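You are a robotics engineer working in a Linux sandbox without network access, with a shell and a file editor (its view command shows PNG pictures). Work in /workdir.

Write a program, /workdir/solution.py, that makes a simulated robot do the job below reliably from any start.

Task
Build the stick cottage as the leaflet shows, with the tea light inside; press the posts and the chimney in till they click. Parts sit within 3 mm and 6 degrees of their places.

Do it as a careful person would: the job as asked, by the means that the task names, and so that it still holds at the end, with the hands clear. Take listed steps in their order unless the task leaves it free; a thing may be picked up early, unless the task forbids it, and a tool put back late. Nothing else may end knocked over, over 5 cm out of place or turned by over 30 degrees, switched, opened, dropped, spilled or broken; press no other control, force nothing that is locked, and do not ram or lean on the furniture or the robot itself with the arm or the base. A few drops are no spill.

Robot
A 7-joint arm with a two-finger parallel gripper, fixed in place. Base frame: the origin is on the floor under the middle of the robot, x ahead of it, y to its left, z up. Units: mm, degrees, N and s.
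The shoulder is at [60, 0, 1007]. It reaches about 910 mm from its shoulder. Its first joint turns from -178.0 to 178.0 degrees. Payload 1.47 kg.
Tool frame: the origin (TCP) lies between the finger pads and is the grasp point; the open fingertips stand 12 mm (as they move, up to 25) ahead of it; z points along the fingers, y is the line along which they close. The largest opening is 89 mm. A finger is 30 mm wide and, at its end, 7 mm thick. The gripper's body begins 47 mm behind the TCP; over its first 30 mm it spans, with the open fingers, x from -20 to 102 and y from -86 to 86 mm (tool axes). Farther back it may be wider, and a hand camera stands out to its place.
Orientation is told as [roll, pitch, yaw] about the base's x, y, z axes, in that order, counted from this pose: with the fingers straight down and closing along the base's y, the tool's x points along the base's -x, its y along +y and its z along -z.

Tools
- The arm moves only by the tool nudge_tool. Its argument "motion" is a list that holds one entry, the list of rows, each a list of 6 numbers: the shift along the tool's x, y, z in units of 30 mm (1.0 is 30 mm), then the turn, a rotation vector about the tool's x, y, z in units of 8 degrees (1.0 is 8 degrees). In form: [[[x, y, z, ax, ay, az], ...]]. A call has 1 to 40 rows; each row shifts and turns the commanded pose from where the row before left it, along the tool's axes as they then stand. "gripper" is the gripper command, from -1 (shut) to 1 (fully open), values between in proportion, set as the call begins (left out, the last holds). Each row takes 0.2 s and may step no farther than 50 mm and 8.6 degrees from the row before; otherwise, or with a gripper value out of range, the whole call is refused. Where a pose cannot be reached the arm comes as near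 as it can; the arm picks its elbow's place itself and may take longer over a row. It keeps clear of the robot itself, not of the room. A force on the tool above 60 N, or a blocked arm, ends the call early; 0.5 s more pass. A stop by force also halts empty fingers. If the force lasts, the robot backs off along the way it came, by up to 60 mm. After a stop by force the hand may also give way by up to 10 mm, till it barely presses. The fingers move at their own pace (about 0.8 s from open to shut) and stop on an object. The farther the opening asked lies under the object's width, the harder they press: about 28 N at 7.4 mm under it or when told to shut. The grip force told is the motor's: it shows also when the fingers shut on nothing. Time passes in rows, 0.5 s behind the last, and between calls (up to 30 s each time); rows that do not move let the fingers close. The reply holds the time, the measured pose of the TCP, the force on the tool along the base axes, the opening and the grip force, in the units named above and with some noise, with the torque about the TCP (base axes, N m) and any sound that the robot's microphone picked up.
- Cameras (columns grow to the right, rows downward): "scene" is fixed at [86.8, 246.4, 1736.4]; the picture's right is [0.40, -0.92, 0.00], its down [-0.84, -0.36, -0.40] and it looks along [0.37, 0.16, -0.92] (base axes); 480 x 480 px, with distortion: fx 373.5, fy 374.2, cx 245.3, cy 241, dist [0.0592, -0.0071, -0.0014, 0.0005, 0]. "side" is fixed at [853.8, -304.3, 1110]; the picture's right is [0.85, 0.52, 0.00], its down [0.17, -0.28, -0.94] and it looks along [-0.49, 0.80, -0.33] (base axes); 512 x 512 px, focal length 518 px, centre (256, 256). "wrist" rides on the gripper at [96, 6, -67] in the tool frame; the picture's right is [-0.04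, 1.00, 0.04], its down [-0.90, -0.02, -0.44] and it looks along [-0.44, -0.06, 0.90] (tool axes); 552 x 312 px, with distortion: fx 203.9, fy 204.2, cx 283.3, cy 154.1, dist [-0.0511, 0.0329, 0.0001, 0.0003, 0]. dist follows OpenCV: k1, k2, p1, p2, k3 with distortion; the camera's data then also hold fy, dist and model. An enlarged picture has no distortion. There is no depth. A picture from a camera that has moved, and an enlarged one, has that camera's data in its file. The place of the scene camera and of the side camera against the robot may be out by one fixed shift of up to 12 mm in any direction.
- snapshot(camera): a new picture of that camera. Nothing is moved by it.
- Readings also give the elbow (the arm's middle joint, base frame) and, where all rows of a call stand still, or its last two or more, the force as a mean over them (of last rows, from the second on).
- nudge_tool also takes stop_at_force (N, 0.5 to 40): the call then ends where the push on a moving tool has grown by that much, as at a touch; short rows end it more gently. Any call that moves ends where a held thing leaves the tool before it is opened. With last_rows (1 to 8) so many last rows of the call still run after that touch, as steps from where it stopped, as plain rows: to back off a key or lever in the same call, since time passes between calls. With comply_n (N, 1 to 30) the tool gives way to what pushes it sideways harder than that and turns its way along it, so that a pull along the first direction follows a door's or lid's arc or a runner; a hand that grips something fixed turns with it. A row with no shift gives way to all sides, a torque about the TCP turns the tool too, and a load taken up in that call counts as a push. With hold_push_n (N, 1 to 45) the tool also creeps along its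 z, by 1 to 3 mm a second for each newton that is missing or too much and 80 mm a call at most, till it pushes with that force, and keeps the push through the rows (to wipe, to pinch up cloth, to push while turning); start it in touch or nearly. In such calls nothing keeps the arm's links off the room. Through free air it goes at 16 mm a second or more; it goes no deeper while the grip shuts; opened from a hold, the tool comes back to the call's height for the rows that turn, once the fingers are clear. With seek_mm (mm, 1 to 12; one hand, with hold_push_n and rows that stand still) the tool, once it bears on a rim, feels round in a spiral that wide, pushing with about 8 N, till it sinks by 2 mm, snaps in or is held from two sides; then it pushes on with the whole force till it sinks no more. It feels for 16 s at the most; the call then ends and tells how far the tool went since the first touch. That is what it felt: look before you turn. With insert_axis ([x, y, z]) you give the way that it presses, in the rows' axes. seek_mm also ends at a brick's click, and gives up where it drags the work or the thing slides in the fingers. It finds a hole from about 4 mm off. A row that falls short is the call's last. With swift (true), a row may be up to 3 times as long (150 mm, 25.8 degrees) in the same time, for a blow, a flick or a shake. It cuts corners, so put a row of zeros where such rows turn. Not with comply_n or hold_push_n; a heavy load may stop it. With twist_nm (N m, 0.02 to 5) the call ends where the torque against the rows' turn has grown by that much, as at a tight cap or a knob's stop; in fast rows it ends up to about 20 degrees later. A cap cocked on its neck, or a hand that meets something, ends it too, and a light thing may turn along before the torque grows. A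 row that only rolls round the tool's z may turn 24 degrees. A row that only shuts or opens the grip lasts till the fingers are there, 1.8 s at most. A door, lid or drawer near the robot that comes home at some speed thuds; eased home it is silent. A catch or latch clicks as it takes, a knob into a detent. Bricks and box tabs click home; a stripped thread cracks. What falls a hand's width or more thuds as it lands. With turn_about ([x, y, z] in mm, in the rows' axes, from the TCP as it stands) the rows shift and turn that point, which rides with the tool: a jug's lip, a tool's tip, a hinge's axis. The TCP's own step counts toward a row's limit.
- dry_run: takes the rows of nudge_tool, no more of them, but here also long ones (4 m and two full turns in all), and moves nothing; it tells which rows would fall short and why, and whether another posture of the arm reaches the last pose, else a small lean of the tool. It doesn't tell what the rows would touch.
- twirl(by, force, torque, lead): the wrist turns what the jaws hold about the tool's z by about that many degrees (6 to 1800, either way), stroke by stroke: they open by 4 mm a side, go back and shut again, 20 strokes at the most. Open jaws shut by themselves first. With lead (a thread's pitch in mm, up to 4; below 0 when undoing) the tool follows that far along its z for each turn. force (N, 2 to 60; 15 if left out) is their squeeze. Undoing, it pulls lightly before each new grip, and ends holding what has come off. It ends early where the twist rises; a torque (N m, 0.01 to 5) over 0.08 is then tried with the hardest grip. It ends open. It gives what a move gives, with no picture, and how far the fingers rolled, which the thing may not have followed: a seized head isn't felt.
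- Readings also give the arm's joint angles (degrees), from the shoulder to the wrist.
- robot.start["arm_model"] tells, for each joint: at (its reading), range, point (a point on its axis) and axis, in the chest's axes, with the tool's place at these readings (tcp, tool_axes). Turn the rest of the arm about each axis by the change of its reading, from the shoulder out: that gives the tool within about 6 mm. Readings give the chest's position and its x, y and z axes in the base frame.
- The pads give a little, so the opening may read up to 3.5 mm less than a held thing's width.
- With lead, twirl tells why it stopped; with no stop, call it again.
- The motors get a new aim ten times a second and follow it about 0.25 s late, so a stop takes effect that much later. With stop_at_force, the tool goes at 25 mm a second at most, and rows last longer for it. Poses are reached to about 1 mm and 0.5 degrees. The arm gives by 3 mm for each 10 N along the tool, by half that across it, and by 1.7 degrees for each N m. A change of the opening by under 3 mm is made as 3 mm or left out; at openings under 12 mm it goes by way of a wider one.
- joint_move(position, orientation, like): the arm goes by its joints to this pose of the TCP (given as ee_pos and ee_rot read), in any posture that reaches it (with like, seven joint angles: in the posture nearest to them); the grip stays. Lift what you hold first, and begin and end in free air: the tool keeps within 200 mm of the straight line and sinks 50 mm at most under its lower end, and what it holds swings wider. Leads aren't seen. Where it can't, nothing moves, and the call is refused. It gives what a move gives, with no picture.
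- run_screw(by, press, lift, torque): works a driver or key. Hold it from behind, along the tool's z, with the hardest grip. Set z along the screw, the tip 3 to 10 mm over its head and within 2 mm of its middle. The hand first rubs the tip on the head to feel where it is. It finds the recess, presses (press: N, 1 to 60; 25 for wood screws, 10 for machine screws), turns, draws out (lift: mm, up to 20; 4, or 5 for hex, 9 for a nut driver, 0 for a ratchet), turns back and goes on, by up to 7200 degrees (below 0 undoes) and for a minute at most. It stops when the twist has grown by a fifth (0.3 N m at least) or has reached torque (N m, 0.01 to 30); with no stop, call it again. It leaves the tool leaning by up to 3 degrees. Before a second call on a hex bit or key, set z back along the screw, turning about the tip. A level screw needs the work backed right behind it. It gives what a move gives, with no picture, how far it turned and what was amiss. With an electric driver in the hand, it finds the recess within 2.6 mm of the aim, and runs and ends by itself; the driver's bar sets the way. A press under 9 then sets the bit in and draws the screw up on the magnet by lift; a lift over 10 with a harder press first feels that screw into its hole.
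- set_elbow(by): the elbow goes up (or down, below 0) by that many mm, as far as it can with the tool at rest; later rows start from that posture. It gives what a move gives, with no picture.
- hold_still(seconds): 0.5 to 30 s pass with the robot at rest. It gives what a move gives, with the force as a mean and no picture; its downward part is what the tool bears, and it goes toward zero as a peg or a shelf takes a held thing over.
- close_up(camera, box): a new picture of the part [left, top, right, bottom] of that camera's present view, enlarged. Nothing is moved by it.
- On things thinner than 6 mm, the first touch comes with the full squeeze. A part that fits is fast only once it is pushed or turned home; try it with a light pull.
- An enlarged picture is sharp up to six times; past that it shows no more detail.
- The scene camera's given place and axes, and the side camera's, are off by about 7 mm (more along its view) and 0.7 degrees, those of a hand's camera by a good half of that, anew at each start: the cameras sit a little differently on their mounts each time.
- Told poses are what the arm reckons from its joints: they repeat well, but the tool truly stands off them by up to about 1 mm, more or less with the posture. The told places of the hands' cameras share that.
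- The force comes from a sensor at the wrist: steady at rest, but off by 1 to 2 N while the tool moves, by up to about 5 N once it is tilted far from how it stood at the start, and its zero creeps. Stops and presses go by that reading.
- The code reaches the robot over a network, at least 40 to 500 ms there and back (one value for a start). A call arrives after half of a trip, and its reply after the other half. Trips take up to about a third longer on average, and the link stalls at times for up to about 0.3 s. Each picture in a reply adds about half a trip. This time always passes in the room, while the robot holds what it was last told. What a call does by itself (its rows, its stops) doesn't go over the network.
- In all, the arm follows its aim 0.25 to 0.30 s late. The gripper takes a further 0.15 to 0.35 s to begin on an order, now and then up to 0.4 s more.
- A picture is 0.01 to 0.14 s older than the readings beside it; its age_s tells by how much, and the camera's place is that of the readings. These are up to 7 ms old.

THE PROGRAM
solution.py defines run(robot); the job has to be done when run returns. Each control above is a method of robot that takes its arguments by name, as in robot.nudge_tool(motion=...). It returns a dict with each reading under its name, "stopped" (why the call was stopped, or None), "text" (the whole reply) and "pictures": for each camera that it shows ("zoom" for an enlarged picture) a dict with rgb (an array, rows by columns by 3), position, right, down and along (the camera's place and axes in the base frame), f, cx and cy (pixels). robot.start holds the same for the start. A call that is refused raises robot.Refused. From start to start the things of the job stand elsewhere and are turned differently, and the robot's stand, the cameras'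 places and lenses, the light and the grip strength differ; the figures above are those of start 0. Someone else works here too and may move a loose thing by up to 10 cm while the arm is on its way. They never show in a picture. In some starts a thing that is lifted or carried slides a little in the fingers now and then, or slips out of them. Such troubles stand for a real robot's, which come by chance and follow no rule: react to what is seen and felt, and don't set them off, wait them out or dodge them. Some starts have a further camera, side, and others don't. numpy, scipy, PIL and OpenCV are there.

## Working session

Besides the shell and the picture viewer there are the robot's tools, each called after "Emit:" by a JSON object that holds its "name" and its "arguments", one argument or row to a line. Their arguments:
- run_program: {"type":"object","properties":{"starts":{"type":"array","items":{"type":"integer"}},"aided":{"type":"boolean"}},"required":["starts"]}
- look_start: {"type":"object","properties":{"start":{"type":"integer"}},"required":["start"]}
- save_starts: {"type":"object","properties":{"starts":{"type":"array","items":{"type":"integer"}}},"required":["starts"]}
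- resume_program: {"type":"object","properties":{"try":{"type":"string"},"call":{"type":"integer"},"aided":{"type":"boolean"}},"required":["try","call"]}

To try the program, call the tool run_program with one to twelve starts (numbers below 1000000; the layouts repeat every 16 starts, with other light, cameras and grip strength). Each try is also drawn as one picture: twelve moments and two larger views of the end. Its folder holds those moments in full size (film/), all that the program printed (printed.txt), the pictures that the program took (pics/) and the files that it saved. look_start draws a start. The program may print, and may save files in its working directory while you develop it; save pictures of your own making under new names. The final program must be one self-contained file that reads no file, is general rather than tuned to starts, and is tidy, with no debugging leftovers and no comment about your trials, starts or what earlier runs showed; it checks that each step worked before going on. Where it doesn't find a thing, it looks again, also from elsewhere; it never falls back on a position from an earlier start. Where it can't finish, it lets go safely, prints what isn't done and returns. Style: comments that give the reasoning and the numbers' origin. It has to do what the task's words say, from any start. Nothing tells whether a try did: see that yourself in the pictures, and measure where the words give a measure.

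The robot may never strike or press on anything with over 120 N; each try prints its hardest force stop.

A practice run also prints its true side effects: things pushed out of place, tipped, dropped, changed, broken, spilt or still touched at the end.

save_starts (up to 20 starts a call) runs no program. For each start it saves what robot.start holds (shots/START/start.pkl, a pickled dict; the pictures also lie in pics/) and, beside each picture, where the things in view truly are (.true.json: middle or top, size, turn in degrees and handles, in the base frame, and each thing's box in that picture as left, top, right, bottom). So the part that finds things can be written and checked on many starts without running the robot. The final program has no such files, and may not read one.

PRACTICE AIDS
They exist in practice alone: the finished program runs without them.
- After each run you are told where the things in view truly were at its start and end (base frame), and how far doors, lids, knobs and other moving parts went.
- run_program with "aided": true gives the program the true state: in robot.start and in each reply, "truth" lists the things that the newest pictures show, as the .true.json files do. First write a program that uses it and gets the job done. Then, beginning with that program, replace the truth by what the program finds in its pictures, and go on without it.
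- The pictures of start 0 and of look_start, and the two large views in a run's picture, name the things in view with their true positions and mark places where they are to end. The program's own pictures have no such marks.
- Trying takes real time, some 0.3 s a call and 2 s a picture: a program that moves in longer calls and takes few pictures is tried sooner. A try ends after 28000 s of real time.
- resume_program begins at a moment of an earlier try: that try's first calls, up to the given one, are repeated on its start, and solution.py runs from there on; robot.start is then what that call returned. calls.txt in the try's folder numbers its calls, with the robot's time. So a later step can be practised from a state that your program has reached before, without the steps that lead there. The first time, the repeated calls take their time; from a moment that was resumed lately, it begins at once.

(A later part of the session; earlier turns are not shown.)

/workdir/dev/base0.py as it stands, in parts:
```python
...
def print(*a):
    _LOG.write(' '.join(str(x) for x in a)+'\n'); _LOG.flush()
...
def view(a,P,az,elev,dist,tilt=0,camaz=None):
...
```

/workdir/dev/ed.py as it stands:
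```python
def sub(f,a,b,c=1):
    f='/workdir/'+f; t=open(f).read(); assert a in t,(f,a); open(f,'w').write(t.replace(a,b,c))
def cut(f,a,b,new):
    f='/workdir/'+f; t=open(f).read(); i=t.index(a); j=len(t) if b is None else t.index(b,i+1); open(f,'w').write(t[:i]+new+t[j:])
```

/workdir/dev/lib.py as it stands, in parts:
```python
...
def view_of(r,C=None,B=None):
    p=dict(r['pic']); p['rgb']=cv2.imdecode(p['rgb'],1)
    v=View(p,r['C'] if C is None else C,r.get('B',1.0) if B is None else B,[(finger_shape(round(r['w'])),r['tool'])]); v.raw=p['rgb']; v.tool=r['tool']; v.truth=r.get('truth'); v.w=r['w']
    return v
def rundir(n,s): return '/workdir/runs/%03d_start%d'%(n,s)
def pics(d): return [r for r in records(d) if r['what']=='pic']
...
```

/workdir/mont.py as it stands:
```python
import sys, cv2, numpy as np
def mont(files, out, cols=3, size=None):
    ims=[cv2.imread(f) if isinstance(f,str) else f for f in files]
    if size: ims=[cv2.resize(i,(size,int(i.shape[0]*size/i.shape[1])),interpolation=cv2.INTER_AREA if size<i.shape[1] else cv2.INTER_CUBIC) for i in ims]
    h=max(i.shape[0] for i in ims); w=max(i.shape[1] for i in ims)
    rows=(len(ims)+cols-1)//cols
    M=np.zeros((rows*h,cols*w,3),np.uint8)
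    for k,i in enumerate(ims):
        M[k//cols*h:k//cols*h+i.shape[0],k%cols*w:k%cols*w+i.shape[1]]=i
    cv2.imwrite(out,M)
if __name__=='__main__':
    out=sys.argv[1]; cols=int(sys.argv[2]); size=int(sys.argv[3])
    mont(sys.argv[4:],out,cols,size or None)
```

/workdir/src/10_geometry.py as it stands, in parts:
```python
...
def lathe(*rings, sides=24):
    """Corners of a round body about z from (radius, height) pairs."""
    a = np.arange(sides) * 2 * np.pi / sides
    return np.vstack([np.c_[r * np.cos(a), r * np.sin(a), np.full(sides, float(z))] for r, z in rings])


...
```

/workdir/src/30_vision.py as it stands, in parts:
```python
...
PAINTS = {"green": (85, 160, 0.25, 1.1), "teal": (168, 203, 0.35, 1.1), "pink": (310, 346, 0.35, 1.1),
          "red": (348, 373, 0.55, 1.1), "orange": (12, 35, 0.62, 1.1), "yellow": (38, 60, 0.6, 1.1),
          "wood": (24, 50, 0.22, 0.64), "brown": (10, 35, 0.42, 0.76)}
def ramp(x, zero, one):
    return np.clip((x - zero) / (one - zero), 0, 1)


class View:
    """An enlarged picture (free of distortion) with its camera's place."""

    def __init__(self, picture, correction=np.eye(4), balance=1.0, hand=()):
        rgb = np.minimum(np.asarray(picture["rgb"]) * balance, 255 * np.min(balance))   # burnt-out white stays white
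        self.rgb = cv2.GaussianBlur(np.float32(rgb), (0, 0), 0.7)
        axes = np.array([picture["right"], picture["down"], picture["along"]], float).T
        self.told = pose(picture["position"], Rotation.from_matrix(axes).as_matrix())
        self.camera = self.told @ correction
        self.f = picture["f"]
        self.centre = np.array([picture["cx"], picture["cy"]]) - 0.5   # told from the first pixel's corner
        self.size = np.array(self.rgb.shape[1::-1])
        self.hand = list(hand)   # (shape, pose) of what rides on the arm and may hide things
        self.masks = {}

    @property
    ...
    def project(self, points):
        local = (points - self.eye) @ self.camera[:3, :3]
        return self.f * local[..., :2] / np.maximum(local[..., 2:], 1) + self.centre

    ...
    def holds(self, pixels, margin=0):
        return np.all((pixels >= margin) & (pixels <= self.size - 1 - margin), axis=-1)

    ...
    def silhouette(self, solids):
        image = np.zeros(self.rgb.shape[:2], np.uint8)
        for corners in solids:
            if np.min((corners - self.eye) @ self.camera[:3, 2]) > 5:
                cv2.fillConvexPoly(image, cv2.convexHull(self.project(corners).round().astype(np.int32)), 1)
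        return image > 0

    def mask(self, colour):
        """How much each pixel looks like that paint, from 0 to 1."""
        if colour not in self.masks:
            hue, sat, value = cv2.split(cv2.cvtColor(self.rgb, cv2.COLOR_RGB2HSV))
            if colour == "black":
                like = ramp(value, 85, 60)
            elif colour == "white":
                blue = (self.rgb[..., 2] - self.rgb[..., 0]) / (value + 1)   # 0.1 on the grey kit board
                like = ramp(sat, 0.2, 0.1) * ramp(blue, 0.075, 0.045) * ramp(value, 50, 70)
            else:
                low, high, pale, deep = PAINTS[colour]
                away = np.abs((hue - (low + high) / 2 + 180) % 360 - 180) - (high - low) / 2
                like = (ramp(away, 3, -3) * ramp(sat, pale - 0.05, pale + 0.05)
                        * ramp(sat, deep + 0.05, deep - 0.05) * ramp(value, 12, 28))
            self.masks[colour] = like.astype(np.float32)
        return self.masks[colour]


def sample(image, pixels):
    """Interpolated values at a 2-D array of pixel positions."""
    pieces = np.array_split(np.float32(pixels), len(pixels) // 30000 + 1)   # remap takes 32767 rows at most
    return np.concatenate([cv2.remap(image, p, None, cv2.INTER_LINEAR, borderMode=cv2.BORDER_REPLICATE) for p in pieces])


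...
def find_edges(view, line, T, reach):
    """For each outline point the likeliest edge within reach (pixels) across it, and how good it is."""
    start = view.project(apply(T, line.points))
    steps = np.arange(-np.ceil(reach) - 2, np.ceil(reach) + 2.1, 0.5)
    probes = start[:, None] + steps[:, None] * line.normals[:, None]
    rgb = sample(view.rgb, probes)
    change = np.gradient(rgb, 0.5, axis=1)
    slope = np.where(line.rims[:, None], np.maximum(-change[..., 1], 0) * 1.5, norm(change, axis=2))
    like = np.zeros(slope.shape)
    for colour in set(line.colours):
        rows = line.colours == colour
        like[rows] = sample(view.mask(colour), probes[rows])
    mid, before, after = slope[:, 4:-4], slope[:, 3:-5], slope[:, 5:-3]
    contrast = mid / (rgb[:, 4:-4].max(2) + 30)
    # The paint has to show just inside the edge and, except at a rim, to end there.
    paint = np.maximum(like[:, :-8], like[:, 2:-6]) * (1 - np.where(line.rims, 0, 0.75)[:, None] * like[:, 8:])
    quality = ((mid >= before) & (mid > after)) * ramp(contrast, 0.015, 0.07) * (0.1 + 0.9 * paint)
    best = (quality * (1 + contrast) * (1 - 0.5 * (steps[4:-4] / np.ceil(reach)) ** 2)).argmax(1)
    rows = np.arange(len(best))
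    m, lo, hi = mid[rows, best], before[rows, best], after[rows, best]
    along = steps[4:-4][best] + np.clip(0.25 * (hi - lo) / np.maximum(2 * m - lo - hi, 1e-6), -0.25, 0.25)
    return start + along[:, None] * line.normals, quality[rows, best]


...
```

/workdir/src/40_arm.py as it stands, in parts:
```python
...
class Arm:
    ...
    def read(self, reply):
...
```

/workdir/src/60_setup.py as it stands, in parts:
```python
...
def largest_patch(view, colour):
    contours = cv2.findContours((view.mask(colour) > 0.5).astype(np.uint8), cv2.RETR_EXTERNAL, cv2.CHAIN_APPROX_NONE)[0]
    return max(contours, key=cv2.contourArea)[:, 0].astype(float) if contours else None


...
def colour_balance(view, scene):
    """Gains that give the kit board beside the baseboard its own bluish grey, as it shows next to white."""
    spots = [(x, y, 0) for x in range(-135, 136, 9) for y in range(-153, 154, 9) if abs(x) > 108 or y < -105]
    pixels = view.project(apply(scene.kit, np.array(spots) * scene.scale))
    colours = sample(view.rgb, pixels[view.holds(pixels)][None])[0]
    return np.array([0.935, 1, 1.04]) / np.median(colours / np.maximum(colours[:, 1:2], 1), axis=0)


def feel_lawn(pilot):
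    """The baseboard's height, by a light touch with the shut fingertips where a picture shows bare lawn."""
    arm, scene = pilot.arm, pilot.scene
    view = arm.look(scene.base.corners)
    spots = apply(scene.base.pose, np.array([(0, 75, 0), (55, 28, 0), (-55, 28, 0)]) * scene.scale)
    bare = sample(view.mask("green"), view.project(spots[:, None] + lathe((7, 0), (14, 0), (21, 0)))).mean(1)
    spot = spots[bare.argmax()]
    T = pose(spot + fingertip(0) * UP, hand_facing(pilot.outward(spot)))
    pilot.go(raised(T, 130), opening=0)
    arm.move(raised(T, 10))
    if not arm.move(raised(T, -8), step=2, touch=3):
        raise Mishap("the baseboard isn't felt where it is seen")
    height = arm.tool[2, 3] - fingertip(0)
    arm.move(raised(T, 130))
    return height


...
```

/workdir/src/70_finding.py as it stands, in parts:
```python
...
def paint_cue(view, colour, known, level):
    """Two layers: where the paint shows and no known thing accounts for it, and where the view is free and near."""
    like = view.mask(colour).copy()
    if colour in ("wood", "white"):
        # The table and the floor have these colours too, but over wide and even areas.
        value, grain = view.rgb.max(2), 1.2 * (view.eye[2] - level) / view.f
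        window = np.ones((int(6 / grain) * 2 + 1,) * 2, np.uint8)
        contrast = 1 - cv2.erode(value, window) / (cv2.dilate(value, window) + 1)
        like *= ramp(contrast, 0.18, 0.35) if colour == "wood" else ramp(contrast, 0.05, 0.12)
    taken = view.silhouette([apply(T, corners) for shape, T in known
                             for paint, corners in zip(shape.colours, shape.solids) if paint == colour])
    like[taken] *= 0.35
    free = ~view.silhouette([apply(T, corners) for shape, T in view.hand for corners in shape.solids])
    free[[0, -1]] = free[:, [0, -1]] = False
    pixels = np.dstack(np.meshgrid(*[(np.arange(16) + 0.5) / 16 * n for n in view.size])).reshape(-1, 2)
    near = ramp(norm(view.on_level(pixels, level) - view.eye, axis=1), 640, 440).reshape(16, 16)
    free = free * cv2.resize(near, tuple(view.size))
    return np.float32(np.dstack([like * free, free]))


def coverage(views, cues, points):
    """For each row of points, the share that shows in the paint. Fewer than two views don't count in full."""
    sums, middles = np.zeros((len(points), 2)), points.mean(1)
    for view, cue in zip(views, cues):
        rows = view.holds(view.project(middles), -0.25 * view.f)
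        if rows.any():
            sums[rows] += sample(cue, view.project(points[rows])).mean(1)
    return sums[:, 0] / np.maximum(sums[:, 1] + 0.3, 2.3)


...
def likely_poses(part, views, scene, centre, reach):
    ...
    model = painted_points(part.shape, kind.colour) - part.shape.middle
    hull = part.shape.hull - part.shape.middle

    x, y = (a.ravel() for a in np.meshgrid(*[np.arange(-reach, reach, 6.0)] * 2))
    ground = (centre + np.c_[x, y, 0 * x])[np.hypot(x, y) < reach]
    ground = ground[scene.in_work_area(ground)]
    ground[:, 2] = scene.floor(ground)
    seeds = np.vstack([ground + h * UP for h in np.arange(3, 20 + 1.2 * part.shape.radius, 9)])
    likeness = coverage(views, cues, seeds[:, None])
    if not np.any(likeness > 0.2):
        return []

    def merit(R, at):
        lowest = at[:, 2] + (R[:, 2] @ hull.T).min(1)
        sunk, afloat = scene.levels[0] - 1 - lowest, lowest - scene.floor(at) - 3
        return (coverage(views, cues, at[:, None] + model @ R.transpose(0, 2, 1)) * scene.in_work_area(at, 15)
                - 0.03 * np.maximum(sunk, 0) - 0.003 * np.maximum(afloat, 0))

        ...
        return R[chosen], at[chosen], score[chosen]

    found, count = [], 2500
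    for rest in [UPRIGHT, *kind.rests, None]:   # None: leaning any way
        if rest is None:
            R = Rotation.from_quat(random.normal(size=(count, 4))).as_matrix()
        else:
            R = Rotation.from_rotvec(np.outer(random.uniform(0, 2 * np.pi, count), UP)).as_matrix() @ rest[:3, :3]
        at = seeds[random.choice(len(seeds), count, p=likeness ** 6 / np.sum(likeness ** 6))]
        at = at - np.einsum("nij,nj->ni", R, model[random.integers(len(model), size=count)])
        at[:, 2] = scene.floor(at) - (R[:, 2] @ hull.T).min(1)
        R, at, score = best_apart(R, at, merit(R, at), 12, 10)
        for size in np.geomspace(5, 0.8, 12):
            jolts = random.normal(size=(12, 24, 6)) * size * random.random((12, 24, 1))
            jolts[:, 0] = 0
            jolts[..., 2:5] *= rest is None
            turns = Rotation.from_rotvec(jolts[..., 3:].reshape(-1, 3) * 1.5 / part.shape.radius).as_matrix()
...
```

```bash
cd /workdir && cat src/80_builder.py
```

```text
# ----------------------------------------------------------------------------
# Building: find a part, take it, set it in, see that it sits.
# ----------------------------------------------------------------------------

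SURE = 0.58   # how well a part has to show to count as found
HOVER = 55    # from this far back the fingertips clear a post's pin, and the camera sees a whole panel


class Builder:
    def __init__(self, arm, scene):
        self.arm, self.scene, self.pilot = arm, scene, Pilot(arm, scene)
        self.shunned = []   # tool poses that led nowhere in the present step

    # Seeing ------------------------------------------------------------------

    def on_kit(self, x, y):
        return apply(self.scene.kit, np.array([x, y, 30]) * self.scene.scale)

    def survey(self):
        """Find all parts before touching any, so that the hand knows what to keep clear of."""
        scene = self.scene
        views = [view for at in ((-300, -10), (0, -70), (320, -20)) for view in self.pilot.look_round(self.on_kit(*at), 330)]
        for part in scene.parts:
            part.pose, quality = spot(part, views, scene, scene.kit[:3, 3], 620)
            note('spotted', part.name, float(quality))  #DBG
            if quality < SURE:
                part.lose()
        for part in scene.parts:
            if part.pose is None:
                self.search(part)

    def search(self, part, hunches=()):
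        """Look for a part from all sides: first where it was last seen, then all over the kit."""
        places = [self.on_kit(x, y) for x in (-380, -190, 0, 190, 380) for y in (-110, 70)]
        if part.last_seen is not None:
            last = np.r_[apply(part.last_seen, part.shape.middle)[:2], places[0][2]]
            places = [last] + sorted(places, key=lambda place: norm(place - last))
        views = []
        for place in places:
            views = views[-32:] + self.pilot.look_round(place, 280)
            T, quality = spot(part, views, self.scene, place, 260, hunches)
            note('searched', part.name, float(quality), T is not None and apply(T, part.shape.middle))  #DBG
            if quality >= SURE:
                part.pose = T
                return
        raise Hopeless(f"the {part.name} is nowhere to be seen")

    def confirm(self, part, views, slack=(2, 2, 0.7, 1, 1, 4)):
        """Add a picture from where the hand is and refine the part's pose by all of them."""
        others = self.scene.things(part)
        views.append(self.arm.look(part.corners))
        T, share = fit(part.shape, part.pose, views, others, slack)
        note('confirm', offset(part.pose, T), share)  #DBG
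        if any(belied(view, part.shape, T, others) for view in views):
            part.lose()
            raise Mishap(f"the {part.name} isn't where it was")
        part.pose = T

    def check_hold(self):
        """See how the part lies in the fingers now: it may have slid or turned between the pads."""
        arm, pilot, part = self.arm, self.pilot, self.pilot.held
        others, axes, expected = self.scene.things(part), arm.tool[:3, :3], arm.tool @ pilot.in_hand
        view = arm.look(apply(expected, part.shape.hull), 14)
        best, share = fit(part.shape, expected, [view], others, (1, 0.5, 1, 1, 1, 1), (2, 1, 0.6), axes=axes)
        note('hold', offset(pilot.in_hand, inv(arm.tool) @ best), share)  #DBG
        keep('hold', name=part.name, H=pilot.in_hand, poses=[p.pose for p in self.scene.parts], index=self.scene.parts.index(part))  #DBG
        share += 0.08   # a free fit always finds a few more edges
        for dx, dz, by in ((0, 0, 0), (5, 0, 0), (-5, 0, 0), (0, 5, 0), (0, 10, 0), (0, 0, 8), (0, 0, -8)):
            guess = arm.tool @ shift(dx, 0, dz + 12) @ turn(0, by, 0) @ shift(0, 0, -12) @ pilot.in_hand
            T, fitting = fit(part.shape, guess, [view], others, (5, 0.5, 5, 1, 8, 1), prior=expected, axes=axes)
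            if fitting > share:
                best, share = T, fitting
                note('SLID', offset(pilot.in_hand, inv(arm.tool) @ best), share)  #DBG
        if belied(view, part.shape, best, others):
            raise Mishap(f"the {part.name} doesn't show in the fingers")
        pilot.in_hand = inv(arm.tool) @ best

    def check_host(self, host):
        """See the baseboard or roof from the posture in which the part will go in. That takes out the arm's own
        error there, and whatever the kit has crept under the presses."""
        arm, pilot = self.arm, self.pilot
        others = self.scene.things(host, pilot.held) + [(pilot.held.shape, arm.tool @ pilot.in_hand)]
        T, share = fit(host.shape, host.pose, [arm.look(host.corners)], others, (1.5, 1.5, 0.05, 0.02, 0.02, 0.15), (3, 2, 1, 0.6))
        note('host', offset(host.pose, T), share)  #DBG
        if share > 0.4:
            host.pose = T

    # Handling ----------------------------------------------------------------

    def approach(self, goal, start, opening=None):
        """Go to the start of a straight way to the goal; a goal that the arm can't get to is not planned again."""
        try:
            self.pilot.go(start, opening, onward=line_to(start, goal))
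        except NoWay:
            self.shunned.append(goal)
            raise

    def take(self, part, plan):
        arm, pilot, views = self.arm, self.pilot, []
        pick = part.pose @ plan.taking
        self.approach(pick, backed_off(pick, HOVER), plan.approach)
        self.confirm(part, views)
        pick = part.pose @ plan.taking
        arm.move(backed_off(pick, 40), rest=0)
        if arm.move(pick, step=5, touch=5) and gap(arm.tool, pick)[0] > 3:
            part.lose()
            raise Mishap(f"the hand met something on its way to the {part.name}")
        self.confirm(part, views)   # someone may have moved it meanwhile
        # Closing centres the part and turns it to the pads; in their plane it stays as it was seen.
        miss = offset(np.eye(4), inv(part.pose @ plan.taking) @ arm.tool) * (1, 0, 1, 0, 1, 0)
        arm.set_opening(0)
        if not max(1, plan.width - 4.5) < arm.opening < plan.width + 4:
            part.lose()
            arm.set_opening(plan.approach)
            raise Mishap(f"the fingers didn't close on the {part.name}")
        pilot.held, pilot.in_hand = part, inv(plan.hold @ nudged(np.eye(4), miss))
        if arm.move(raised(arm.aim, max(30, part.kind.entry + 4)), step=5, touch=15):
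            self.let_go(plan.approach)
            self.shunned.append(pick)
            raise Mishap(f"the {part.name} doesn't come free")

    def lower(self, tool, entry):
        """Go down to this pose, easing over chamfers and through tight grooves. Gives False if a rim is in the way."""
        arm, bottom = self.arm, tool[2, 3] - 2
        for _ in range(12):
            inside = arm.tool[2, 3] < tool[2, 3] + entry - 10   # grooves rub with up to 4 N
            if not arm.move(raised(arm.aim, bottom - arm.aim[2, 3]), step=4 if inside else 2.5, touch=7 if inside else 3):
                return True
            if arm.tool[2, 3] > tool[2, 3] + 2.5 and arm.push(6, max(arm.tool[2, 3] - 3, bottom)):
                break
            if arm.tool[2, 3] < tool[2, 3] + 2.5:
                break
        note('lowered', offset(tool, arm.tool))  #DBG
        return arm.tool[2, 3] < tool[2, 3] + 3.5

    def put(self, plan, host, seat, press=False):
        """Set the held part into a seat on the host, and let go."""
        arm, pilot, part = self.arm, self.pilot, self.pilot.held
        entry = part.kind.entry * self.scene.scale

        def tool(height):
            return raised(host.pose @ seat @ plan.spin @ inv(pilot.in_hand), height)

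        self.approach(tool(plan.short), tool(entry + 22))
        # If it doesn't go in where it is seen to belong, try round about there.
        for dx, dy in ((0, 0), (0, 0), (1.5, 0), (-1.5, 0), (0, 1.5), (0, -1.5)):
            self.check_hold()
            arm.move(tool(entry + 8), step=8)
            self.check_hold()
            self.check_host(host)
            aside, clicks = pose(unit(np.cross(arm.tool[:3, 1], UP)) * dx + arm.tool[:3, 1] * dy), arm.clicks
            arm.poise(aside @ tool(entry + 3))
            if self.lower(tool(plan.short), entry - plan.short):
                if press and not plan.short and arm.clicks == clicks:
                    arm.push(30, arm.tool[2, 3] - 2.5)   # the click takes 1.2 mm; more is the part sliding in the fingers
                part.clicked = arm.clicks > clicks
                return self.let_go(plan.release, host.pose @ seat @ plan.spin)
            arm.move(raised(arm.aim, tool(entry + 8)[2, 3] - arm.aim[2, 3]), step=5)
        self.shunned.append(tool(plan.short))
        raise Mishap(f"the {part.name} doesn't go in")

    def let_go(self, opening, expected=None):
        """Open the fingers, draw back and see how the part has settled."""
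        arm, pilot, part, views = self.arm, self.pilot, self.pilot.held, []
        part.pose, pilot.held = arm.tool @ pilot.in_hand if expected is None else expected, None
        arm.set_opening(opening)
        views.append(arm.look(part.corners))
        arm.move(backed_off(arm.aim, HOVER), step=12)
        self.confirm(part, views, (1, 1, 3, 2, 2, 3))

    def press_home(self, part):
        """Where the grip slides before the click comes, press from above with the fingertips: on a chimney's cap,
        or on a post's prongs, either side of its pin."""
        arm, scene = self.arm, self.scene
        height, opening = (84, 6) if part.kind is POST else (25, 0)
        top, points = apply(part.pose, (0, 0, height * scene.scale)), scene.obstacles(part)
        options = []
        for side in range(0, 360, 90):
            T = pose(top + fingertip(opening) * UP, hand_facing(heading(scene.base.pose[:3, 0]) + side))
            if room(points, T, opening) > 5 and (q := arm.posture(T)) is not None:
                options.append((strain(q) + np.abs(q - arm.joints).max() / 60, side, T))
        if not options:
            raise NoWay(f"there is no room to press the {part.name}")
        T, clicks = min(options)[2], arm.clicks
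        self.approach(T, raised(T, 25))
        arm.set_opening(opening)
        arm.poise(raised(T, 12))
        if arm.move(raised(T, -4), step=2.5, touch=3):
            arm.push(50, T[2, 3] - 5)   # push fits take up to 42 N
        arm.move(raised(arm.aim, 30), step=12)
        part.clicked = arm.clicks > clicks
        self.confirm(part, [], (1, 1, 3, 2, 2, 3))

    def bring(self, part, host, seat):
        """Move the part to its seat, or, where no single hold will do, to where it can be taken anew."""
        scene, goal = self.scene, host.pose @ seat
        planner = Planner(self.arm, scene, part, self.shunned)
        may_drop = part.kind.entry - 6   # it is guided once it is 6 mm in
        keep('plan', index=scene.parts.index(part), poses=[p.pose for p in scene.parts], seated=[p.seated for p in scene.parts], goal=goal, base=scene.base.pose, n=getattr(self.arm.robot, 'n', 0), shunned=self.shunned)  #DBG
        plan, direct = planner.plan(part.pose, goal, may_drop, EASY), True
        if plan is None and (detour := planner.detour(part.pose, goal, may_drop)) is not None:
            host, seat, plan, direct = scene.holders, inv(scene.holders.pose) @ detour[0], detour[1], False
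        if (plan := plan or planner.plan(part.pose, goal, may_drop)) is None:
            part.lose()
            raise Mishap(f"there is no way to take the {part.name} as it lies")
        note('PLAN', part.name, direct, plan.cost, 'slant', float(slant(part.pose @ plan.taking)), float(slant(host.pose @ seat @ plan.spin @ plan.hold)), 'askew', gap(plan.taking, plan.hold)[1], 'short', plan.short, 'w', plan.width)  #DBG
        self.take(part, plan)
        self.put(plan, host, seat, press=direct and part.kind.clicks)

    def recover(self):
        """After a mishap: get the fingers empty without dropping anything, and the hand clear."""
        arm, pilot, part = self.arm, self.pilot, self.pilot.held
        if part is not None and arm.opening < 1:
            part.pose, pilot.held = arm.tool @ pilot.in_hand, None
            part.lose()
        elif part is not None:
            return self.lay_down()
        arm.move(backed_off(arm.aim, HOVER), step=12)

    def lay_down(self):
        """Put the held part down gently, at a waystation if this hold allows one."""
        arm, pilot, part = self.arm, self.pilot, self.pilot.held
        planner = Planner(arm, self.scene, part)
        options = []
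        for station, spin in itertools.product(planner.waystations(), part.kind.spins):
            T = station @ spin @ inv(pilot.in_hand)
            if slant(T) < 80 and (berth := planner.berth(T, arm.opening, 5)) and planner.posture(T) is not None:
                options.append((slant(T) ** 2 / 150 + berth[0], len(options), T, berth[1]))
        for _, _, T, opening in sorted(options)[:6]:
            try:
                self.approach(T, raised(T, 40))
            except NoWay:
                continue
            arm.move(raised(T, -15), step=3, touch=3)
            return self.let_go(opening)
        raise Hopeless(f"there is no place to put the {part.name} down")

    # Steps -------------------------------------------------------------------

    def sits(self, part, goal):
        """Within the task's 3 mm and 6 degrees, less a little for the measurement. A part that is yet to click
        stands 1.2 mm higher."""
        miss = part.middle - apply(goal, part.shape.middle) - UP * 1.2 * (part.kind.clicks and not part.clicked)
        turned = angle(part.pose[:3, 2], goal[:3, 2])
        if part.kind.folds != ROUND:
            turned = min(gap(part.pose, goal @ spin)[1] for spin in part.kind.spins)
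        note('sits', miss, float(turned)) if norm(miss) < 20 else None  #DBG
        return norm(miss) < 2.7 and turned < 5

    def carry_out(self, step):
        scene, self.shunned = self.scene, []
        host = next(p for p in (scene.base, *scene.parts) if p.name == step.host)
        seat = pose(np.array(step.place) * scene.scale) @ turn(0, 0, step.yaw)
        part = min((p for p in scene.parts if p.name == step.part and not p.seated),
                   key=lambda p: gap(p.pose, host.pose @ seat)[0])
        note('STEP', step.part)  #DBG
        for _ in range(12):
            try:
                if self.pilot.held is not None or part.pose is None:
                    self.recover()
                if part.pose is None:
                    self.search(part, [host.pose @ seat])
                if not self.sits(part, host.pose @ seat):
                    self.bring(part, host, seat)
                elif part.kind.clicks and not part.clicked:
                    self.press_home(part)
                else:
                    part.seated = True
                    return
            except Mishap as mishap:
                print(f"{step}: {mishap}; trying again")
                note('MISHAP', mishap)  #DBG
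        raise Hopeless(f"the {part.name} won't go into its place")
```

```bash
cd /workdir && cat build.py dev/ed.py dev/sm.py dev/lg.py dev/show.py dev/lib.py dev/plans.py dev/det.py; ls runs dev
```

```text
import glob,sys,re
final='final' in sys.argv
extra=[a for a in sys.argv[1:] if a.endswith('.py')]
out=''
for f in sorted(glob.glob('/workdir/src/*.py')):
    if final and 'debug' in f: continue
    if extra and f.split('/')[-1].startswith('9'): continue
    t=open(f).read()
    if final: t=''.join(l for l in t.splitlines(True) if not l.rstrip().endswith('#DBG'))
    out+=t
for e in extra: out+=open(e).read()
compile(out,'solution.py','exec')
open('/workdir/solution.py','w').write(out.rstrip()+'\n')
print(len(out.splitlines()),'lines')
def sub(f,a,b,c=1):
    f='/workdir/'+f; t=open(f).read(); assert a in t,(f,a); open(f,'w').write(t.replace(a,b,c))
def cut(f,a,b,new):
    f='/workdir/'+f; t=open(f).read(); i=t.index(a); j=len(t) if b is None else t.index(b,i+1); open(f,'w').write(t[:i]+new+t[j:])
# summary of a run: mishaps and final truth against the seats
import sys; sys.path.insert(0,'/workdir/dev')
from lib import *
import re
SE={'grooved post':[(x,y,41,0,90) for x,y in SOCKETS],'battery tea light':[(0,28,10.5,0,1)],'plain wall panel':[(0,88,39.6,0,180)],'window panel':[(x,28,39.6,90,180) for x in(-60,60)],'door panel':[(0,-32,39.6,0,180)],'stick roof':[(0,28,119.5,0,180)],'chimney':[(0,28,162.5,0,1)],'picket fence':[(x,y,11.5,0,180) for x,y in SLOTS]}
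for d in sorted(glob.glob('/workdir/runs/%03d_start*'%int(sys.argv[1])),key=lambda d:int(d.split('start')[1])):
    s=int(d.split('start')[1])
    if len(sys.argv)>2 and str(s) not in sys.argv[2:]: continue
    if not os.path.exists(d+'/log.txt'): continue
    L=open(d+'/log.txt').read().splitlines(); out=[]; step=''
    for l in L:
        m=re.match(r' +\.(\d+) t(\d+)',l)
        if m: call,t=m.groups()
        if l.startswith('STEP'): step=l[5:9]
        if l.startswith('MISHAP'): out.append('%s@%s:%s'%(step,call,l[7:75]))
        if l.startswith('SLID') and not (out and out[-1].startswith(step+'@'+call)): out.append('%s@%s:SLID'%(step,call))
        if l.startswith('PLAN') and ' False ' in l: out.append(step+':detour')
        if l.startswith('lowered') and float(l.replace('[',' ').split()[3])>3.5: out.append('%s@%s:rim'%(step,call))
        if l.startswith('searched'): out.append('search %s'%re.search(r'-?\d\.\d\d',l).group())
        if 'heard' in l and 'snap' not in l: out.append('%s@%s:%s'%(step,call,l[l.index('heard')+8:]))
        if re.match(r'\w*\.?\w*(Error|Hopeless|NoWay|Mishap|Refused)',l): out.append('!! '+l[:110])
    res=''
    try:
        R=records(d); P=[r for r in R if r['what']=='pic']; sc=scene_of(d); TT=P[-1]['truth']
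        if TT:
            b=[t for t in TT if t['name']=='garden baseboard']; B=sc.base.pose.copy()
            if b: res='creep %.1f '%norm(b[0]['centre'][:2]-B[:2,3]); B[:2,3]=b[0]['centre'][:2]
            e=[(min(norm(apply(B,np.array(q[:3])*sc.scale)-t['centre']) for q in SE[t['name']]),t['tilt'],t['name']) for t in TT if t['name'] in SE]
            res+='n%d worst %.1f %s tilt %d'%(len(e),max(e)[0],max(e)[2][-5:],max(x[1] for x in e))
    except Exception as ex: res=repr(ex)[:40]
    print('%d(L%d) t%s snaps %d %s %s|'%(s,s%16,t,sum('snap' in l for l in L),'BUILT' if 'is built' in open(d+'/printed.txt').read() else 'FAIL',res),'; '.join(out)[:900])
# usage: lg.py run_start pattern occurrence before after   (compact call lines)
import sys,re,glob
L=open(glob.glob('/workdir/runs/'+sys.argv[1])[0]+'/log.txt').read().splitlines()
L=[l for l in L if 'cand' not in l]
i=[i for i,l in enumerate(L) if re.search(sys.argv[2],l)][int(sys.argv[3])]
for l in L[max(0,i-int(sys.argv[4])):i+1+int(sys.argv[5])]:
    if '-q' not in sys.argv: l=re.sub(r' q \[.*?\]','',l)
    l=re.sub(r'stopped in row (\d+): the force on the tool changed by as much as was asked.*','TOUCH',l)
    print(re.sub(r' +',' ',l).replace(', ',' ')[:260])
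# usage: show.py rundir cols i j k ...
import sys; sys.path.insert(0,'/workdir/dev')
from lib import *
d=glob.glob('/workdir/runs/'+sys.argv[1])[0]; P=pics(d)
idx=[]
for a in sys.argv[3:]:
    if '-' in a[1:]: x,y=a.split('-'); idx+=list(range(int(x),min(int(y)+1,len(P))))
    else: idx.append(int(a))
ims=[]
for i in idx:
    im=np.ascontiguousarray(view_of(P[i]).raw[...,::-1]); cv2.putText(im,str(i),(5,20),0,.7,(0,0,255),2); ims.append(im)
mont(ims,'/workdir/v/show.png',int(sys.argv[2]))
import glob,pickle,sys,os,time
sys.path.insert(0,'/workdir')
from mont import mont
for _f in sorted(glob.glob('/workdir/src/[1-8]*.py')): exec(compile(open(_f).read(),_f,'exec'))
np.set_printoptions(suppress=True,linewidth=200,precision=2)
def draw(view,things,others=(),k=2,im=None,all_edges=False,col=(255,0,0)):
    if im is None: im=cv2.resize(np.clip(view.rgb,0,255).astype(np.uint8)[...,::-1],None,fx=k,fy=k,interpolation=cv2.INTER_CUBIC)
    for i,(sh,T) in enumerate(things):
        o=outline(view,sh,T,list(others)+things[:i]+things[i+1:],spacing=3)
        for p in view.project(apply(T,o.points)):
            q=(p+.5)*k-.5; cv2.circle(im,(int(round(q[0])),int(round(q[1]))),1 if k>1 else 0,col,-1)
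    return im
def records(d):
    out=[]
    with open(d+'/log.pkl','rb') as f:
        while True:
            try: out.append(pickle.load(f))
            except EOFError: break
    return out
def view_of(r,C=None,B=None):
    p=dict(r['pic']); p['rgb']=cv2.imdecode(p['rgb'],1)
    v=View(p,r['C'] if C is None else C,r.get('B',1.0) if B is None else B,[(finger_shape(round(r['w'])),r['tool'])]); v.raw=p['rgb']; v.tool=r['tool']; v.truth=r.get('truth'); v.w=r['w']
    return v
def rundir(n,s): return '/workdir/runs/%03d_start%d'%(n,s)
def pics(d): return [r for r in records(d) if r['what']=='pic']
def scene_of(d):
    r=[r for r in records(d) if r['what']=='scene'][0]; return Scene(r['base'],r['scale'])
def truths(P):
    out={}
    for p in P:
        for t in p.get('truth') or []:
            k=[k for k in out if k[0]==t['name'] and norm(np.subtract(k[1],t['centre']))<4]
            if not k: out[(t['name'],tuple(t['centre']))]=t
    return list(out.values())
TN={'roof':'stick roof','plain wall':'plain wall panel','window panel':'window panel','door panel':'door panel','chimney':'chimney','tea light':'battery tea light','post':'grooved post','fence':'picket fence'}
def versus(part,T,TT):
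    c=apply(T,part.shape.middle); t=min([t for t in TT if t['name']==TN[part.name]],key=lambda t:norm(c-t['centre']))
    per=360/part.kind.folds
    return c-t['centre'],(heading(T[:3,0])-t['yaw']+per/2)%per-per/2,angle(T[:3,2],UP),t['tilt']
def set_truth(sc,TT):
    used=[]
    for part in sc.parts:
        t=[t for t in TT if t['name']==TN[part.name] and t not in used][0]; used.append(t); part.pose=pose(t['centre'])@turn(0,0,t['yaw'])@pose(-part.shape.middle)
class Fake:
    class Refused(Exception): pass
    def __init__(s,d):
        r=[r for r in records(d) if r['what']=='scene'][0]; s.start=dict(r['start'],pictures={'wrist':r['lens']})
def state(d,k=-1):
    R=records(d); r=[r for r in R if r['what']=='plan'][k]; sc=scene_of(d); sc.base.pose=r['base']
    for p,T,s in zip(sc.parts,r['poses'],r['seated']): p.pose=T; p.seated=s
    return Arm(Fake(d)),sc,sc.parts[r['index']],r['goal']
def holds_of(d):
    R=records(d); P=[r for r in R if r['what']=='pic']
    return [(r,P[r['at']-1]) for r in R if r['what']=='hold']
import sys; sys.path.insert(0,'/workdir/dev')
from lib import *
def seats(sc):
    s=sc.scale; B=lambda x,y,z=0,yaw=0: sc.base.pose@shift(x*s,y*s,z*s)@turn(0,0,yaw)
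    return [('post',B(*a)) for a in SOCKETS]+[('tea light',B(0,28,-8)),('plain wall',B(0,88)),('window panel',B(-60,28,0,90)),('window panel',B(60,28,0,90)),('door panel',B(0,-32)),('roof',B(0,28,83.5)),('chimney',B(0,28,154))]+[('fence',B(*a,-12)) for a in SLOTS]
for s in map(int,sys.argv[1:]):
    d=rundir(8,s); sc=scene_of(d); arm=Arm(Fake(d)); TT=truths(pics(d)); set_truth(sc,TT); out=[]
    for p in sc.parts:
        if p.name in('chimney','tea light'):
            t=[t for t in TT if t['name']==TN[p.name]][0]
            if p.name=='chimney': p.pose=pose(t['centre'])@turn(0,0,t['yaw'])@turn(0,t['tilt'],0)@pose(-p.shape.middle)
    for name,seat in seats(sc):
        p=[p for p in sc.parts if p.name==name and not p.seated][0]; t0=time.time()
        pl=Planner(arm,sc,p).plan(p.pose,seat,p.kind.entry-6)
        out.append('%s '%name[:2]+('NONE' if pl is None else 'c%.0f %.0f/%.0f'%(pl.cost,slant(p.pose@pl.taking),slant(seat@pl.spin@pl.hold))+(' s%.0f'%pl.short if pl.short else '')+(' k%.0f'%gap(pl.taking,pl.hold)[1] if gap(pl.taking,pl.hold)[1]>1 else '')+(' END' if pl.width>50 else ''))+(' %.0fs'%(time.time()-t0) if time.time()-t0>2 else ''))
        if pl is None:
            t0=time.time(); dt=Planner(arm,sc,p).detour(p.pose,seat,p.kind.entry-6); out.append('DETOUR %s %.0fs'%(dt and (apply(inv(sc.kit),dt[0][:3,3]).round(),round(dt[1].cost)),time.time()-t0))
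        p.pose=seat; p.seated=True
    print(s,'|'.join(out),flush=True)
import sys; sys.path.insert(0,'/workdir/dev')
import lib,resource
from lib import *
lib.VERBOSE='-v' in sys.argv
for a in [a for a in sys.argv[1:] if a!='-v']:
    n,s=map(int,a.split(':')); d=rundir(n,s); R=records(d); P=[r for r in R if r['what']=='pic']; sc=scene_of(d); k=[r for r in R if r['what']=='scene'][0]['at']
    V=[view_of(p) for p in P[k:k+48]]; TT=truths(P[:k+48]); del R,P
    t0=time.time(); out=[]
    for part in sc.parts:
        T,q=spot(part,V,sc,sc.kit[:3,3],620)
        if T is None: out.append(part.name+' NONE'); continue
        part.pose=T; e,y,tl,tt=versus(part,T,TT)
        bad=norm(e)>3 or (abs(y)>8 and part.kind.folds<9 and part.name!='roof') or abs(tl-tt)>5
        out.append('%s %.2f%s'%(part.name[:2],q,' BAD(%.1f y%.0f t%.0f/%d)'%(norm(e),y,tl,tt) if bad else ''))
    print(a,'%.0fs %dMB'%(time.time()-t0,resource.getrusage(0).ru_maxrss/1024),'|'.join(out),flush=True)
dev:
base0.py
cal.py
cal0.pkl
design.py
det.py
dims.py
dims2.py
e1.py
e2.py
e3.py
e4.py
e5.py
ed.py
lg.py
lib.py
plans.py
rect.py
show.py
sm.py

runs:
002_start0
004_start0
005_start0
006_start0
007_start13
007_start4
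008_start0
008_start1
008_start10
008_start11
008_start12
008_start2
008_start3
008_start5
008_start6
008_start7
008_start8
008_start9
009_start16
009_start17
009_start18
009_start21
009_start23
009_start26
009_start27
009_start41
010_start1
010_start10
010_start12
010_start3
011_start0
011_start11
011_start13
011_start14
011_start15
011_start2
011_start4
011_start5
011_start6
011_start7
011_start8
011_start9
```

View /workdir/start0/pics/000_side.png

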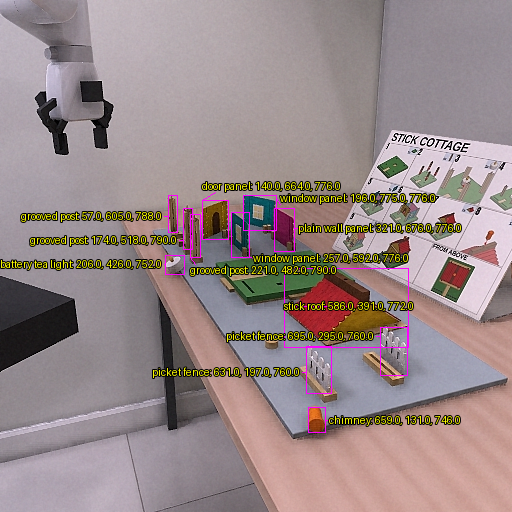

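```bash
cd /workdir && export OMP_NUM_THREADS=1 OPENBLAS_NUM_THREADS=1 && python3 dev/sm.py 11; ls runs/011_start7 runs/011_start5; cat runs/011_start7/printed.txt; tail -3 runs/011_start7/log.txt; tail -3 runs/011_start13/log.txt; ls runs/*.png 2>/dev/null | head; du -sh runs; df -h /workdir | tail -1
```

```text
0(L0) t1049 snaps 4 FAIL creep 0.6 n13 worst 470.4 imney tilt 90| search 0.74; post@148:there is no clear way for the arm; post@165:there is no clear way for the arm; post@182:there is no clear way for the arm; tea @316:rim; tea @327:rim; wind@388:the fingers didn't close on the window panel; search 0.88; wind@409:there is no way to take the window panel as it lies; search 0.87; wind@434:there is no way to take the window panel as it lies; search 0.87; wind@459:there is no way to take the window panel as it lies; search 0.84; wind@484:there is no way to take the window panel as it lies; search 0.83; wind@509:there is no way to take the window panel as it lies; search 0.87; wind@534:there is no way to take the window panel as it lies; search 0.87; wind@559:there is no way to take the window panel as it lies; search 0.87; wind@584:there is no way to take the window panel as it lies; search 0.87; wind@609:there is no way to take the window panel as it lie
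2(L2) t65 snaps 0 FAIL creep 0.4 n13 worst 406.3 imney tilt 180| 
4(L4) t616 snaps 4 FAIL creep 0.2 n13 worst 437.4 imney tilt 85| tea @224:SLID; plai@233:there is no way to take the plain wall as it lies; search 0.84; plai@255:there is no way to take the plain wall as it lies; search 0.86; plai@280:there is no way to take the plain wall as it lies; search 0.83; plai@305:there is no way to take the plain wall as it lies; search 0.85; plai@330:there is no way to take the plain wall as it lies; search 0.79; plai@355:there is no way to take the plain wall as it lies; search 0.86; plai@380:there is no way to take the plain wall as it lies; search 0.84; plai@405:there is no way to take the plain wall as it lies; search 0.82; plai@430:there is no way to take the plain wall as it lies; search 0.80; plai@455:there is no way to take the plain wall as it lies; search 0.79; plai@480:there is no way to take the plain wall as it lies; search 0.82; plai@505:there is no way to take the plain wall as it lies
5(L5) t802 snaps 5 BUILT creep 1.8 n13 worst 1.7 fence tilt 0| tea @224:SLID; tea @235:rim; wind@305:the window panel doesn't come free; chim:detour; fenc@434:rim; fenc@446:rim; fenc@469:SLID
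6(L6) t556 snaps 1 FAIL creep 0.2 n13 worst 453.6 imney tilt 90| post@151:'thud'}; post@151:stopped in row 9: the held thing left the tool; the commanded pose i; search 0.88; post@172:there is no way to take the post as it lies; search 0.90; post@197:there is no way to take the post as it lies; search 0.89; post@222:there is no way to take the post as it lies; search 0.89; post@247:there is no way to take the post as it lies; search 0.88; post@272:there is no way to take the post as it lies; search 0.90; post@297:there is no way to take the post as it lies; search 0.90; post@322:there is no way to take the post as it lies; search 0.91; post@347:there is no way to take the post as it lies; search 0.90; post@372:there is no way to take the post as it lies; search 0.87; post@397:there is no way to take the post as it lies; search 0.90; post@422:there is no way to take the post as it lies
7(L7) t145 snaps 0 FAIL creep 0.1 n13 worst 331.3 panel tilt 85| 
8(L8) t714 snaps 5 BUILT creep 0.5 n13 worst 1.3 light tilt 0| chim@352:SLID
9(L9) t601 snaps 4 FAIL creep 4.9 n13 worst 338.3 panel tilt 60| post@124:there is no clear way for the arm; post@141:stopped in row 5: the held thing left the tool; the commanded pose i; search 0.77; plai@311:SLID; plai@313:SLID; plai@329:rim; plai@345:rim; plai@367:rim; plai@385:rim; plai@406:rim; plai@416:rim; plai@417:the plain wall doesn't go in
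11(L11) t660 snaps 4 FAIL creep 0.9 n13 worst 316.6 fence tilt 85| post@153:there is no clear way for the arm; plai@268:there is no way to take the plain wall as it lies; search 0.81; plai@290:there is no way to take the plain wall as it lies; search 0.79; plai@315:there is no way to take the plain wall as it lies; search 0.82; plai@340:there is no way to take the plain wall as it lies; search 0.82; plai@365:there is no way to take the plain wall as it lies; search 0.80; plai@390:there is no way to take the plain wall as it lies; search 0.83; plai@415:there is no way to take the plain wall as it lies; search 0.80; plai@440:there is no way to take the plain wall as it lies; search 0.82; plai@465:there is no way to take the plain wall as it lies; search 0.82; plai@490:there is no way to take the plain wall as it lies; search 0.81; plai@515:there is no way to take the plain wall as it lies; search 0.82; plai@540:there is no way to take the plain wall as it
13(L13) t114 snaps 0 FAIL creep 0.7 n13 worst 371.4 imney tilt 85| 
14(L14) t264 snaps 2 FAIL creep 0.5 n13 worst 450.4 imney tilt 90| post@182:'thud'}; post@182:stopped in row 7: the held thing left the tool; the commanded pose i; search 0.90; post:detour; post@217:it found no way there; nothing moved
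15(L15) t827 snaps 4 FAIL creep 0.8 n13 worst 495.7 imney tilt 85| post@124:there is no clear way for the arm; post@168:stopped in row 5: the held thing left the tool; the commanded pose i; search 0.81; plai@287:there is no way to take the plain wall as it lies; search 0.79; plai@309:there is no way to take the plain wall as it lies; search 0.80; plai@334:there is no way to take the plain wall as it lies; search 0.75; plai@359:there is no way to take the plain wall as it lies; search 0.78; plai@384:there is no way to take the plain wall as it lies; search 0.81; plai@409:there is no way to take the plain wall as it lies; search 0.78; plai@434:there is no way to take the plain wall as it lies; search 0.78; plai@459:there is no way to take the plain wall as it lies; search 0.79; plai@484:there is no way to take the plain wall as it lies; search 0.78; plai@509:there is no way to take the plain wall as it lies; search 0.79; plai@534:there is no way to take t
runs/011_start5:
calls.txt
film
film.png
log.pkl
log.txt
pics
printed.txt
solution.py

runs/011_start7:
calls.txt
film
film.png
log.pkl
log.txt
pics
printed.txt
solution.py
   cand tea light [   4. -154.    5.] 152 0.83 0.66
   cand tea light [   5. -157.   -1.] 27 0.83 0.30
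spotted tea light 0.73
   cand post [-196. -108.   52.] 0 0.76 0.70
   cand post [-196. -108.   52.] 0 0.76 0.83
spotted post 0.79
1.4G	runs
/dev/vda        252G  2.8G   79G   4% /
```

```bash
cd /workdir && for d in runs/011_start*; do echo -n "$d: "; grep -v cand $d/log.txt | awk '/^spotted roof/{print prev; f=1} /^ +\./{prev=$1" "$2; if(f==1){print $1" "$2; f=2}}' | tr '\n' ' '; tail -200 $d/log.txt | grep -E '^ +\.' | tail -1 | awk '{print "| last", $1,$2}'; done; export OMP_NUM_THREADS=1 OPENBLAS_NUM_THREADS=1; python3 - <<'E'
import sys; sys.path.insert(0,'dev')
from lib import *
P=pics(rundir(11,7)); print([view_of(P[i]).rgb.shape for i in (0,3,20)])
E
tail -3 runs/011_start7/calls.txt; ls -la --time-style=full-iso runs/011_start*/log.txt | awk '{print $7,$9}'
```

```text
runs/011_start0: .110 t153/149 .116 t191/226 | last .659 t1049/1143
runs/011_start11: .110 t106/124 .116 t141/218 | last .540 t660/961
runs/011_start13: .110 t114/130 | last .110 t114/130
runs/011_start14: .114 t113/125 .120 t150/250 | last .217 t264/409
runs/011_start15: .110 t129/132 .116 t167/249 | last .559 t827/1084
runs/011_start2: | last .44 t65/62
runs/011_start4: .110 t115/122 .116 t151/230 | last .505 t616/822
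runs/011_start5: .110 t142/139 .116 t179/257 | last .477 t802/1047
runs/011_start6: .110 t144/143 .116 t183/269 | last .422 t556/666
runs/011_start7: .110 t145/141 | last .110 t145/141
runs/011_start8: .110 t151/156 .116 t189/230 | last .412 t714/898
runs/011_start9: .110 t125/131 .116 t164/229 | last .417 t601/870
[(315, 552, 3), (315, 552, 3), (315, 552, 3)]
112 145.5 s close_up
113 145.9 s close_up
114 146.4 s close_up
23:31:49.664702242 runs/011_start0/log.txt
23:27:01.640688473 runs/011_start11/log.txt
23:15:14.112654648 runs/011_start13/log.txt
23:18:35.841494195 runs/011_start14/log.txt
23:29:12.348694721 runs/011_start15/log.txt
23:13:23.760649373 runs/011_start2/log.txt
23:26:09.704685990 runs/011_start4/log.txt
23:28:27.460692575 runs/011_start5/log.txt
23:22:43.364676125 runs/011_start6/log.txt
23:14:51.828653583 runs/011_start7/log.txt
23:27:35.472690090 runs/011_start8/log.txt
23:25:16.108683428 runs/011_start9/log.txt
```

```bash
cd /workdir && export OMP_NUM_THREADS=1 OPENBLAS_NUM_THREADS=1 && cp -r src src_011 && python3 - <<'E'
import sys; sys.path.insert(0,'dev')
from ed import *
f='src/30_vision.py'
sub(f,'''class View:
''','''def likeness(rgb, colour):
    """How much each pixel looks like that paint, from 0 to 1."""
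    hue, sat, value = cv2.split(cv2.cvtColor(rgb, cv2.COLOR_RGB2HSV))
    if colour == "white":
        blue = (rgb[..., 2] - rgb[..., 0]) / (value + 1)   # 0.1 on the grey kit board
        return ramp(sat, 0.2, 0.1) * ramp(blue, 0.075, 0.045) * ramp(value, 50, 70)
    low, high, pale, deep = PAINTS[colour]
    away = np.abs(hue - (low + high) / 2)
    return (ramp(np.minimum(away, 360 - away) - (high - low) / 2, 3, -3) * ramp(value, 12, 28)
            * ramp(sat, pale - 0.05, pale + 0.05) * ramp(sat, deep + 0.05, deep - 0.05))


class View:
''')
sub(f,'''        self.rgb = cv2.GaussianBlur(np.float32(rgb), (0, 0), 0.7)
''','''        self.image = cv2.GaussianBlur(np.uint16(rgb * 64), (0, 0), 0.7)   # in 64ths: half the memory of floats
''')
sub(f,"np.array(self.rgb.shape[1::-1])","np.array(self.image.shape[1::-1])")
sub(f,"        self.masks = {}\n","")
sub(f,"np.zeros(self.rgb.shape[:2], np.uint8)","np.zeros(self.image.shape[:2], np.uint8)")
cut(f,"    def mask(self, colour):","\n\ndef sample",'''    def rgb(self, pixels=None):
        """The colours at a 2-D array of pixel positions, or all over."""
        return np.float32(self.image if pixels is None else sample(self.image, pixels)) / 64
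''')
sub(f,"rgb = sample(view.rgb, probes)","rgb = view.rgb(probes)")
sub(f,"like[rows] = sample(view.mask(colour), probes[rows])","like[rows] = likeness(rgb[rows], colour)")
f='src/60_setup.py'
sub(f,'''    contours = cv2.findContours((view.mask(colour) > 0.5).astype(np.uint8), cv2.RETR_EXTERNAL, cv2.CHAIN_APPROX_NONE)[0]''',
'''    contours = cv2.findContours(np.uint8(likeness(view.rgb(), colour) > 0.5), cv2.RETR_EXTERNAL, cv2.CHAIN_APPROX_NONE)[0]''')
sub(f,"colours = sample(view.rgb, pixels[view.holds(pixels)][None])[0]","colours = view.rgb(pixels[view.holds(pixels)][None])[0]")
sub(f,'''sample(view.mask("green"), view.project(spots[:, None] + lathe((7, 0), (14, 0), (21, 0)))).mean(1)''','''likeness(view.rgb(view.project(spots[:, None] + lathe((7, 0), (14, 0), (21, 0)))), "green").mean(1)''')
f='src/70_finding.py'
sub(f,"    like = view.mask(colour).copy()\n","    rgb = view.rgb()\n    like = likeness(rgb, colour)\n")
sub(f,"value, grain = view.rgb.max(2),","value, grain = np.maximum.reduce(cv2.split(rgb)),")
sub(f,"    return np.float32(np.dstack([like * free, free]))","    return cv2.merge([np.uint8(like * free), np.uint8(free)])")
sub(f,"free = free * cv2.resize(near, tuple(view.size))","free = free * cv2.resize(np.float32(255 * near), tuple(view.size))")
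sub(f,"view.project(points[rows])).mean(1)","view.project(points[rows])).mean(1) / 255")
t=open(f).read().replace("likeness = coverage","painted = coverage").replace("np.any(likeness > 0.2)","np.any(painted > 0.2)").replace("p=likeness ** 6 / np.sum(likeness ** 6)","p=painted ** 6 / np.sum(painted ** 6)"); open(f,'w').write(t)
sub('dev/lib.py',"np.clip(view.rgb,0,255)","np.clip(view.rgb(),0,255)")
sub('dev/det.py',"    print(a,","    os.makedirs('/workdir/st',exist_ok=True); pickle.dump([p.pose for p in sc.parts],open('/workdir/st/%d_%d.pkl'%(n,s),'wb'))\n    print(a,")
sub('dev/det.py',"del R,P","del R,P\n    for v in V: v.raw=None")
E
grep -n "\.mask(\|\.rgb\b[^(]" src/*.py; python3 dev/det.py 11:7 & python3 -m cProfile -s tottime dev/det.py 11:13 | head -25; wait
```

```text
         762579 function calls (746315 primitive calls) in 2.327 seconds

   Ordered by: internal time

   ncalls  tottime  percall  cumtime  percall filename:lineno(function)
     1390    0.601    0.000    0.602    0.000 30_vision.py:45(project)
     3242    0.233    0.000    0.233    0.000 {method 'reduce' of 'numpy.ufunc' objects}
       48    0.163    0.003    0.219    0.005 30_vision.py:30(__init__)
       14    0.160    0.011    1.167    0.083 70_finding.py:27(coverage)
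      116    0.125    0.001    0.125    0.001 {method 'argsort' of 'numpy.ndarray' objects}
      308    0.098    0.000    0.098    0.000 {remap}
      672    0.060    0.000    0.209    0.000 30_vision.py:57(holds)
       48    0.052    0.001    0.052    0.001 {imdecode}
      488    0.048    0.000    0.048    0.000 {built-in method marshal.loads}
    89/86    0.043    0.000    0.045    0.001 {built-in method _imp.create_dynamic}
       48    0.042    0.001    0.042    0.001 {GaussianBlur}
       12    0.031    0.003    0.071    0.006 10_geometry.py:95(__init__)
       52    0.030    0.001    0.030    0.001 {built-in method builtins.compile}
        1    0.017    0.017    0.188    0.188 10_geometry.py:138(skin)
    89/57    0.014    0.000    0.181    0.003 {built-in method _imp.exec_dynamic}
      128    0.013    0.000    0.142    0.001 _arraysetops_impl.py:348(_unique1d)
     3282    0.012    0.000    0.016    0.000 _function_base_impl.py:5289(delete)
        1    0.012    0.012    1.475    1.475 70_finding.py:49(likely_poses)
       48    0.010    0.000    0.284    0.006 lib.py:20(view_of)
      126    0.009    0.000    0.009    0.000 {built-in method _pickle.load}Traceback (most recent call last):
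  File "/workdir/dev/det.py", line 11, in <module>
    T,q=spot(part,V,sc,sc.kit[:3,3],620)
        ~~~~^^^^^^^^^^^^^^^^^^^^^^^^^^^^
  File "/workdir/src/70_finding.py", line 125, in spot
    for T, painted in [(T, 0.7) for T in hunches] + likely_poses(part, views, scene, centre, reach):
                                                    ~~~~~~~~~~~~^^^^^^^^^^^^^^^^^^^^^^^^^^^^^^^^^^^
  File "/workdir/src/70_finding.py", line 87, in likely_poses
    at = seeds[random.choice(len(seeds), count, p=painted ** 6 / np.sum(painted ** 6))]
               ~~~~~~~~~~~~~^^^^^^^^^^^^^^^^^^^^^^^^^^^^^^^^^^^^^^^^^^^^^^^^^^^^^^^^^^
  File "numpy/random/_generator.pyx", line 873, in numpy.random._generator.Generator.choice
TypeError: object of type 'numpy.float64' has no len()
```

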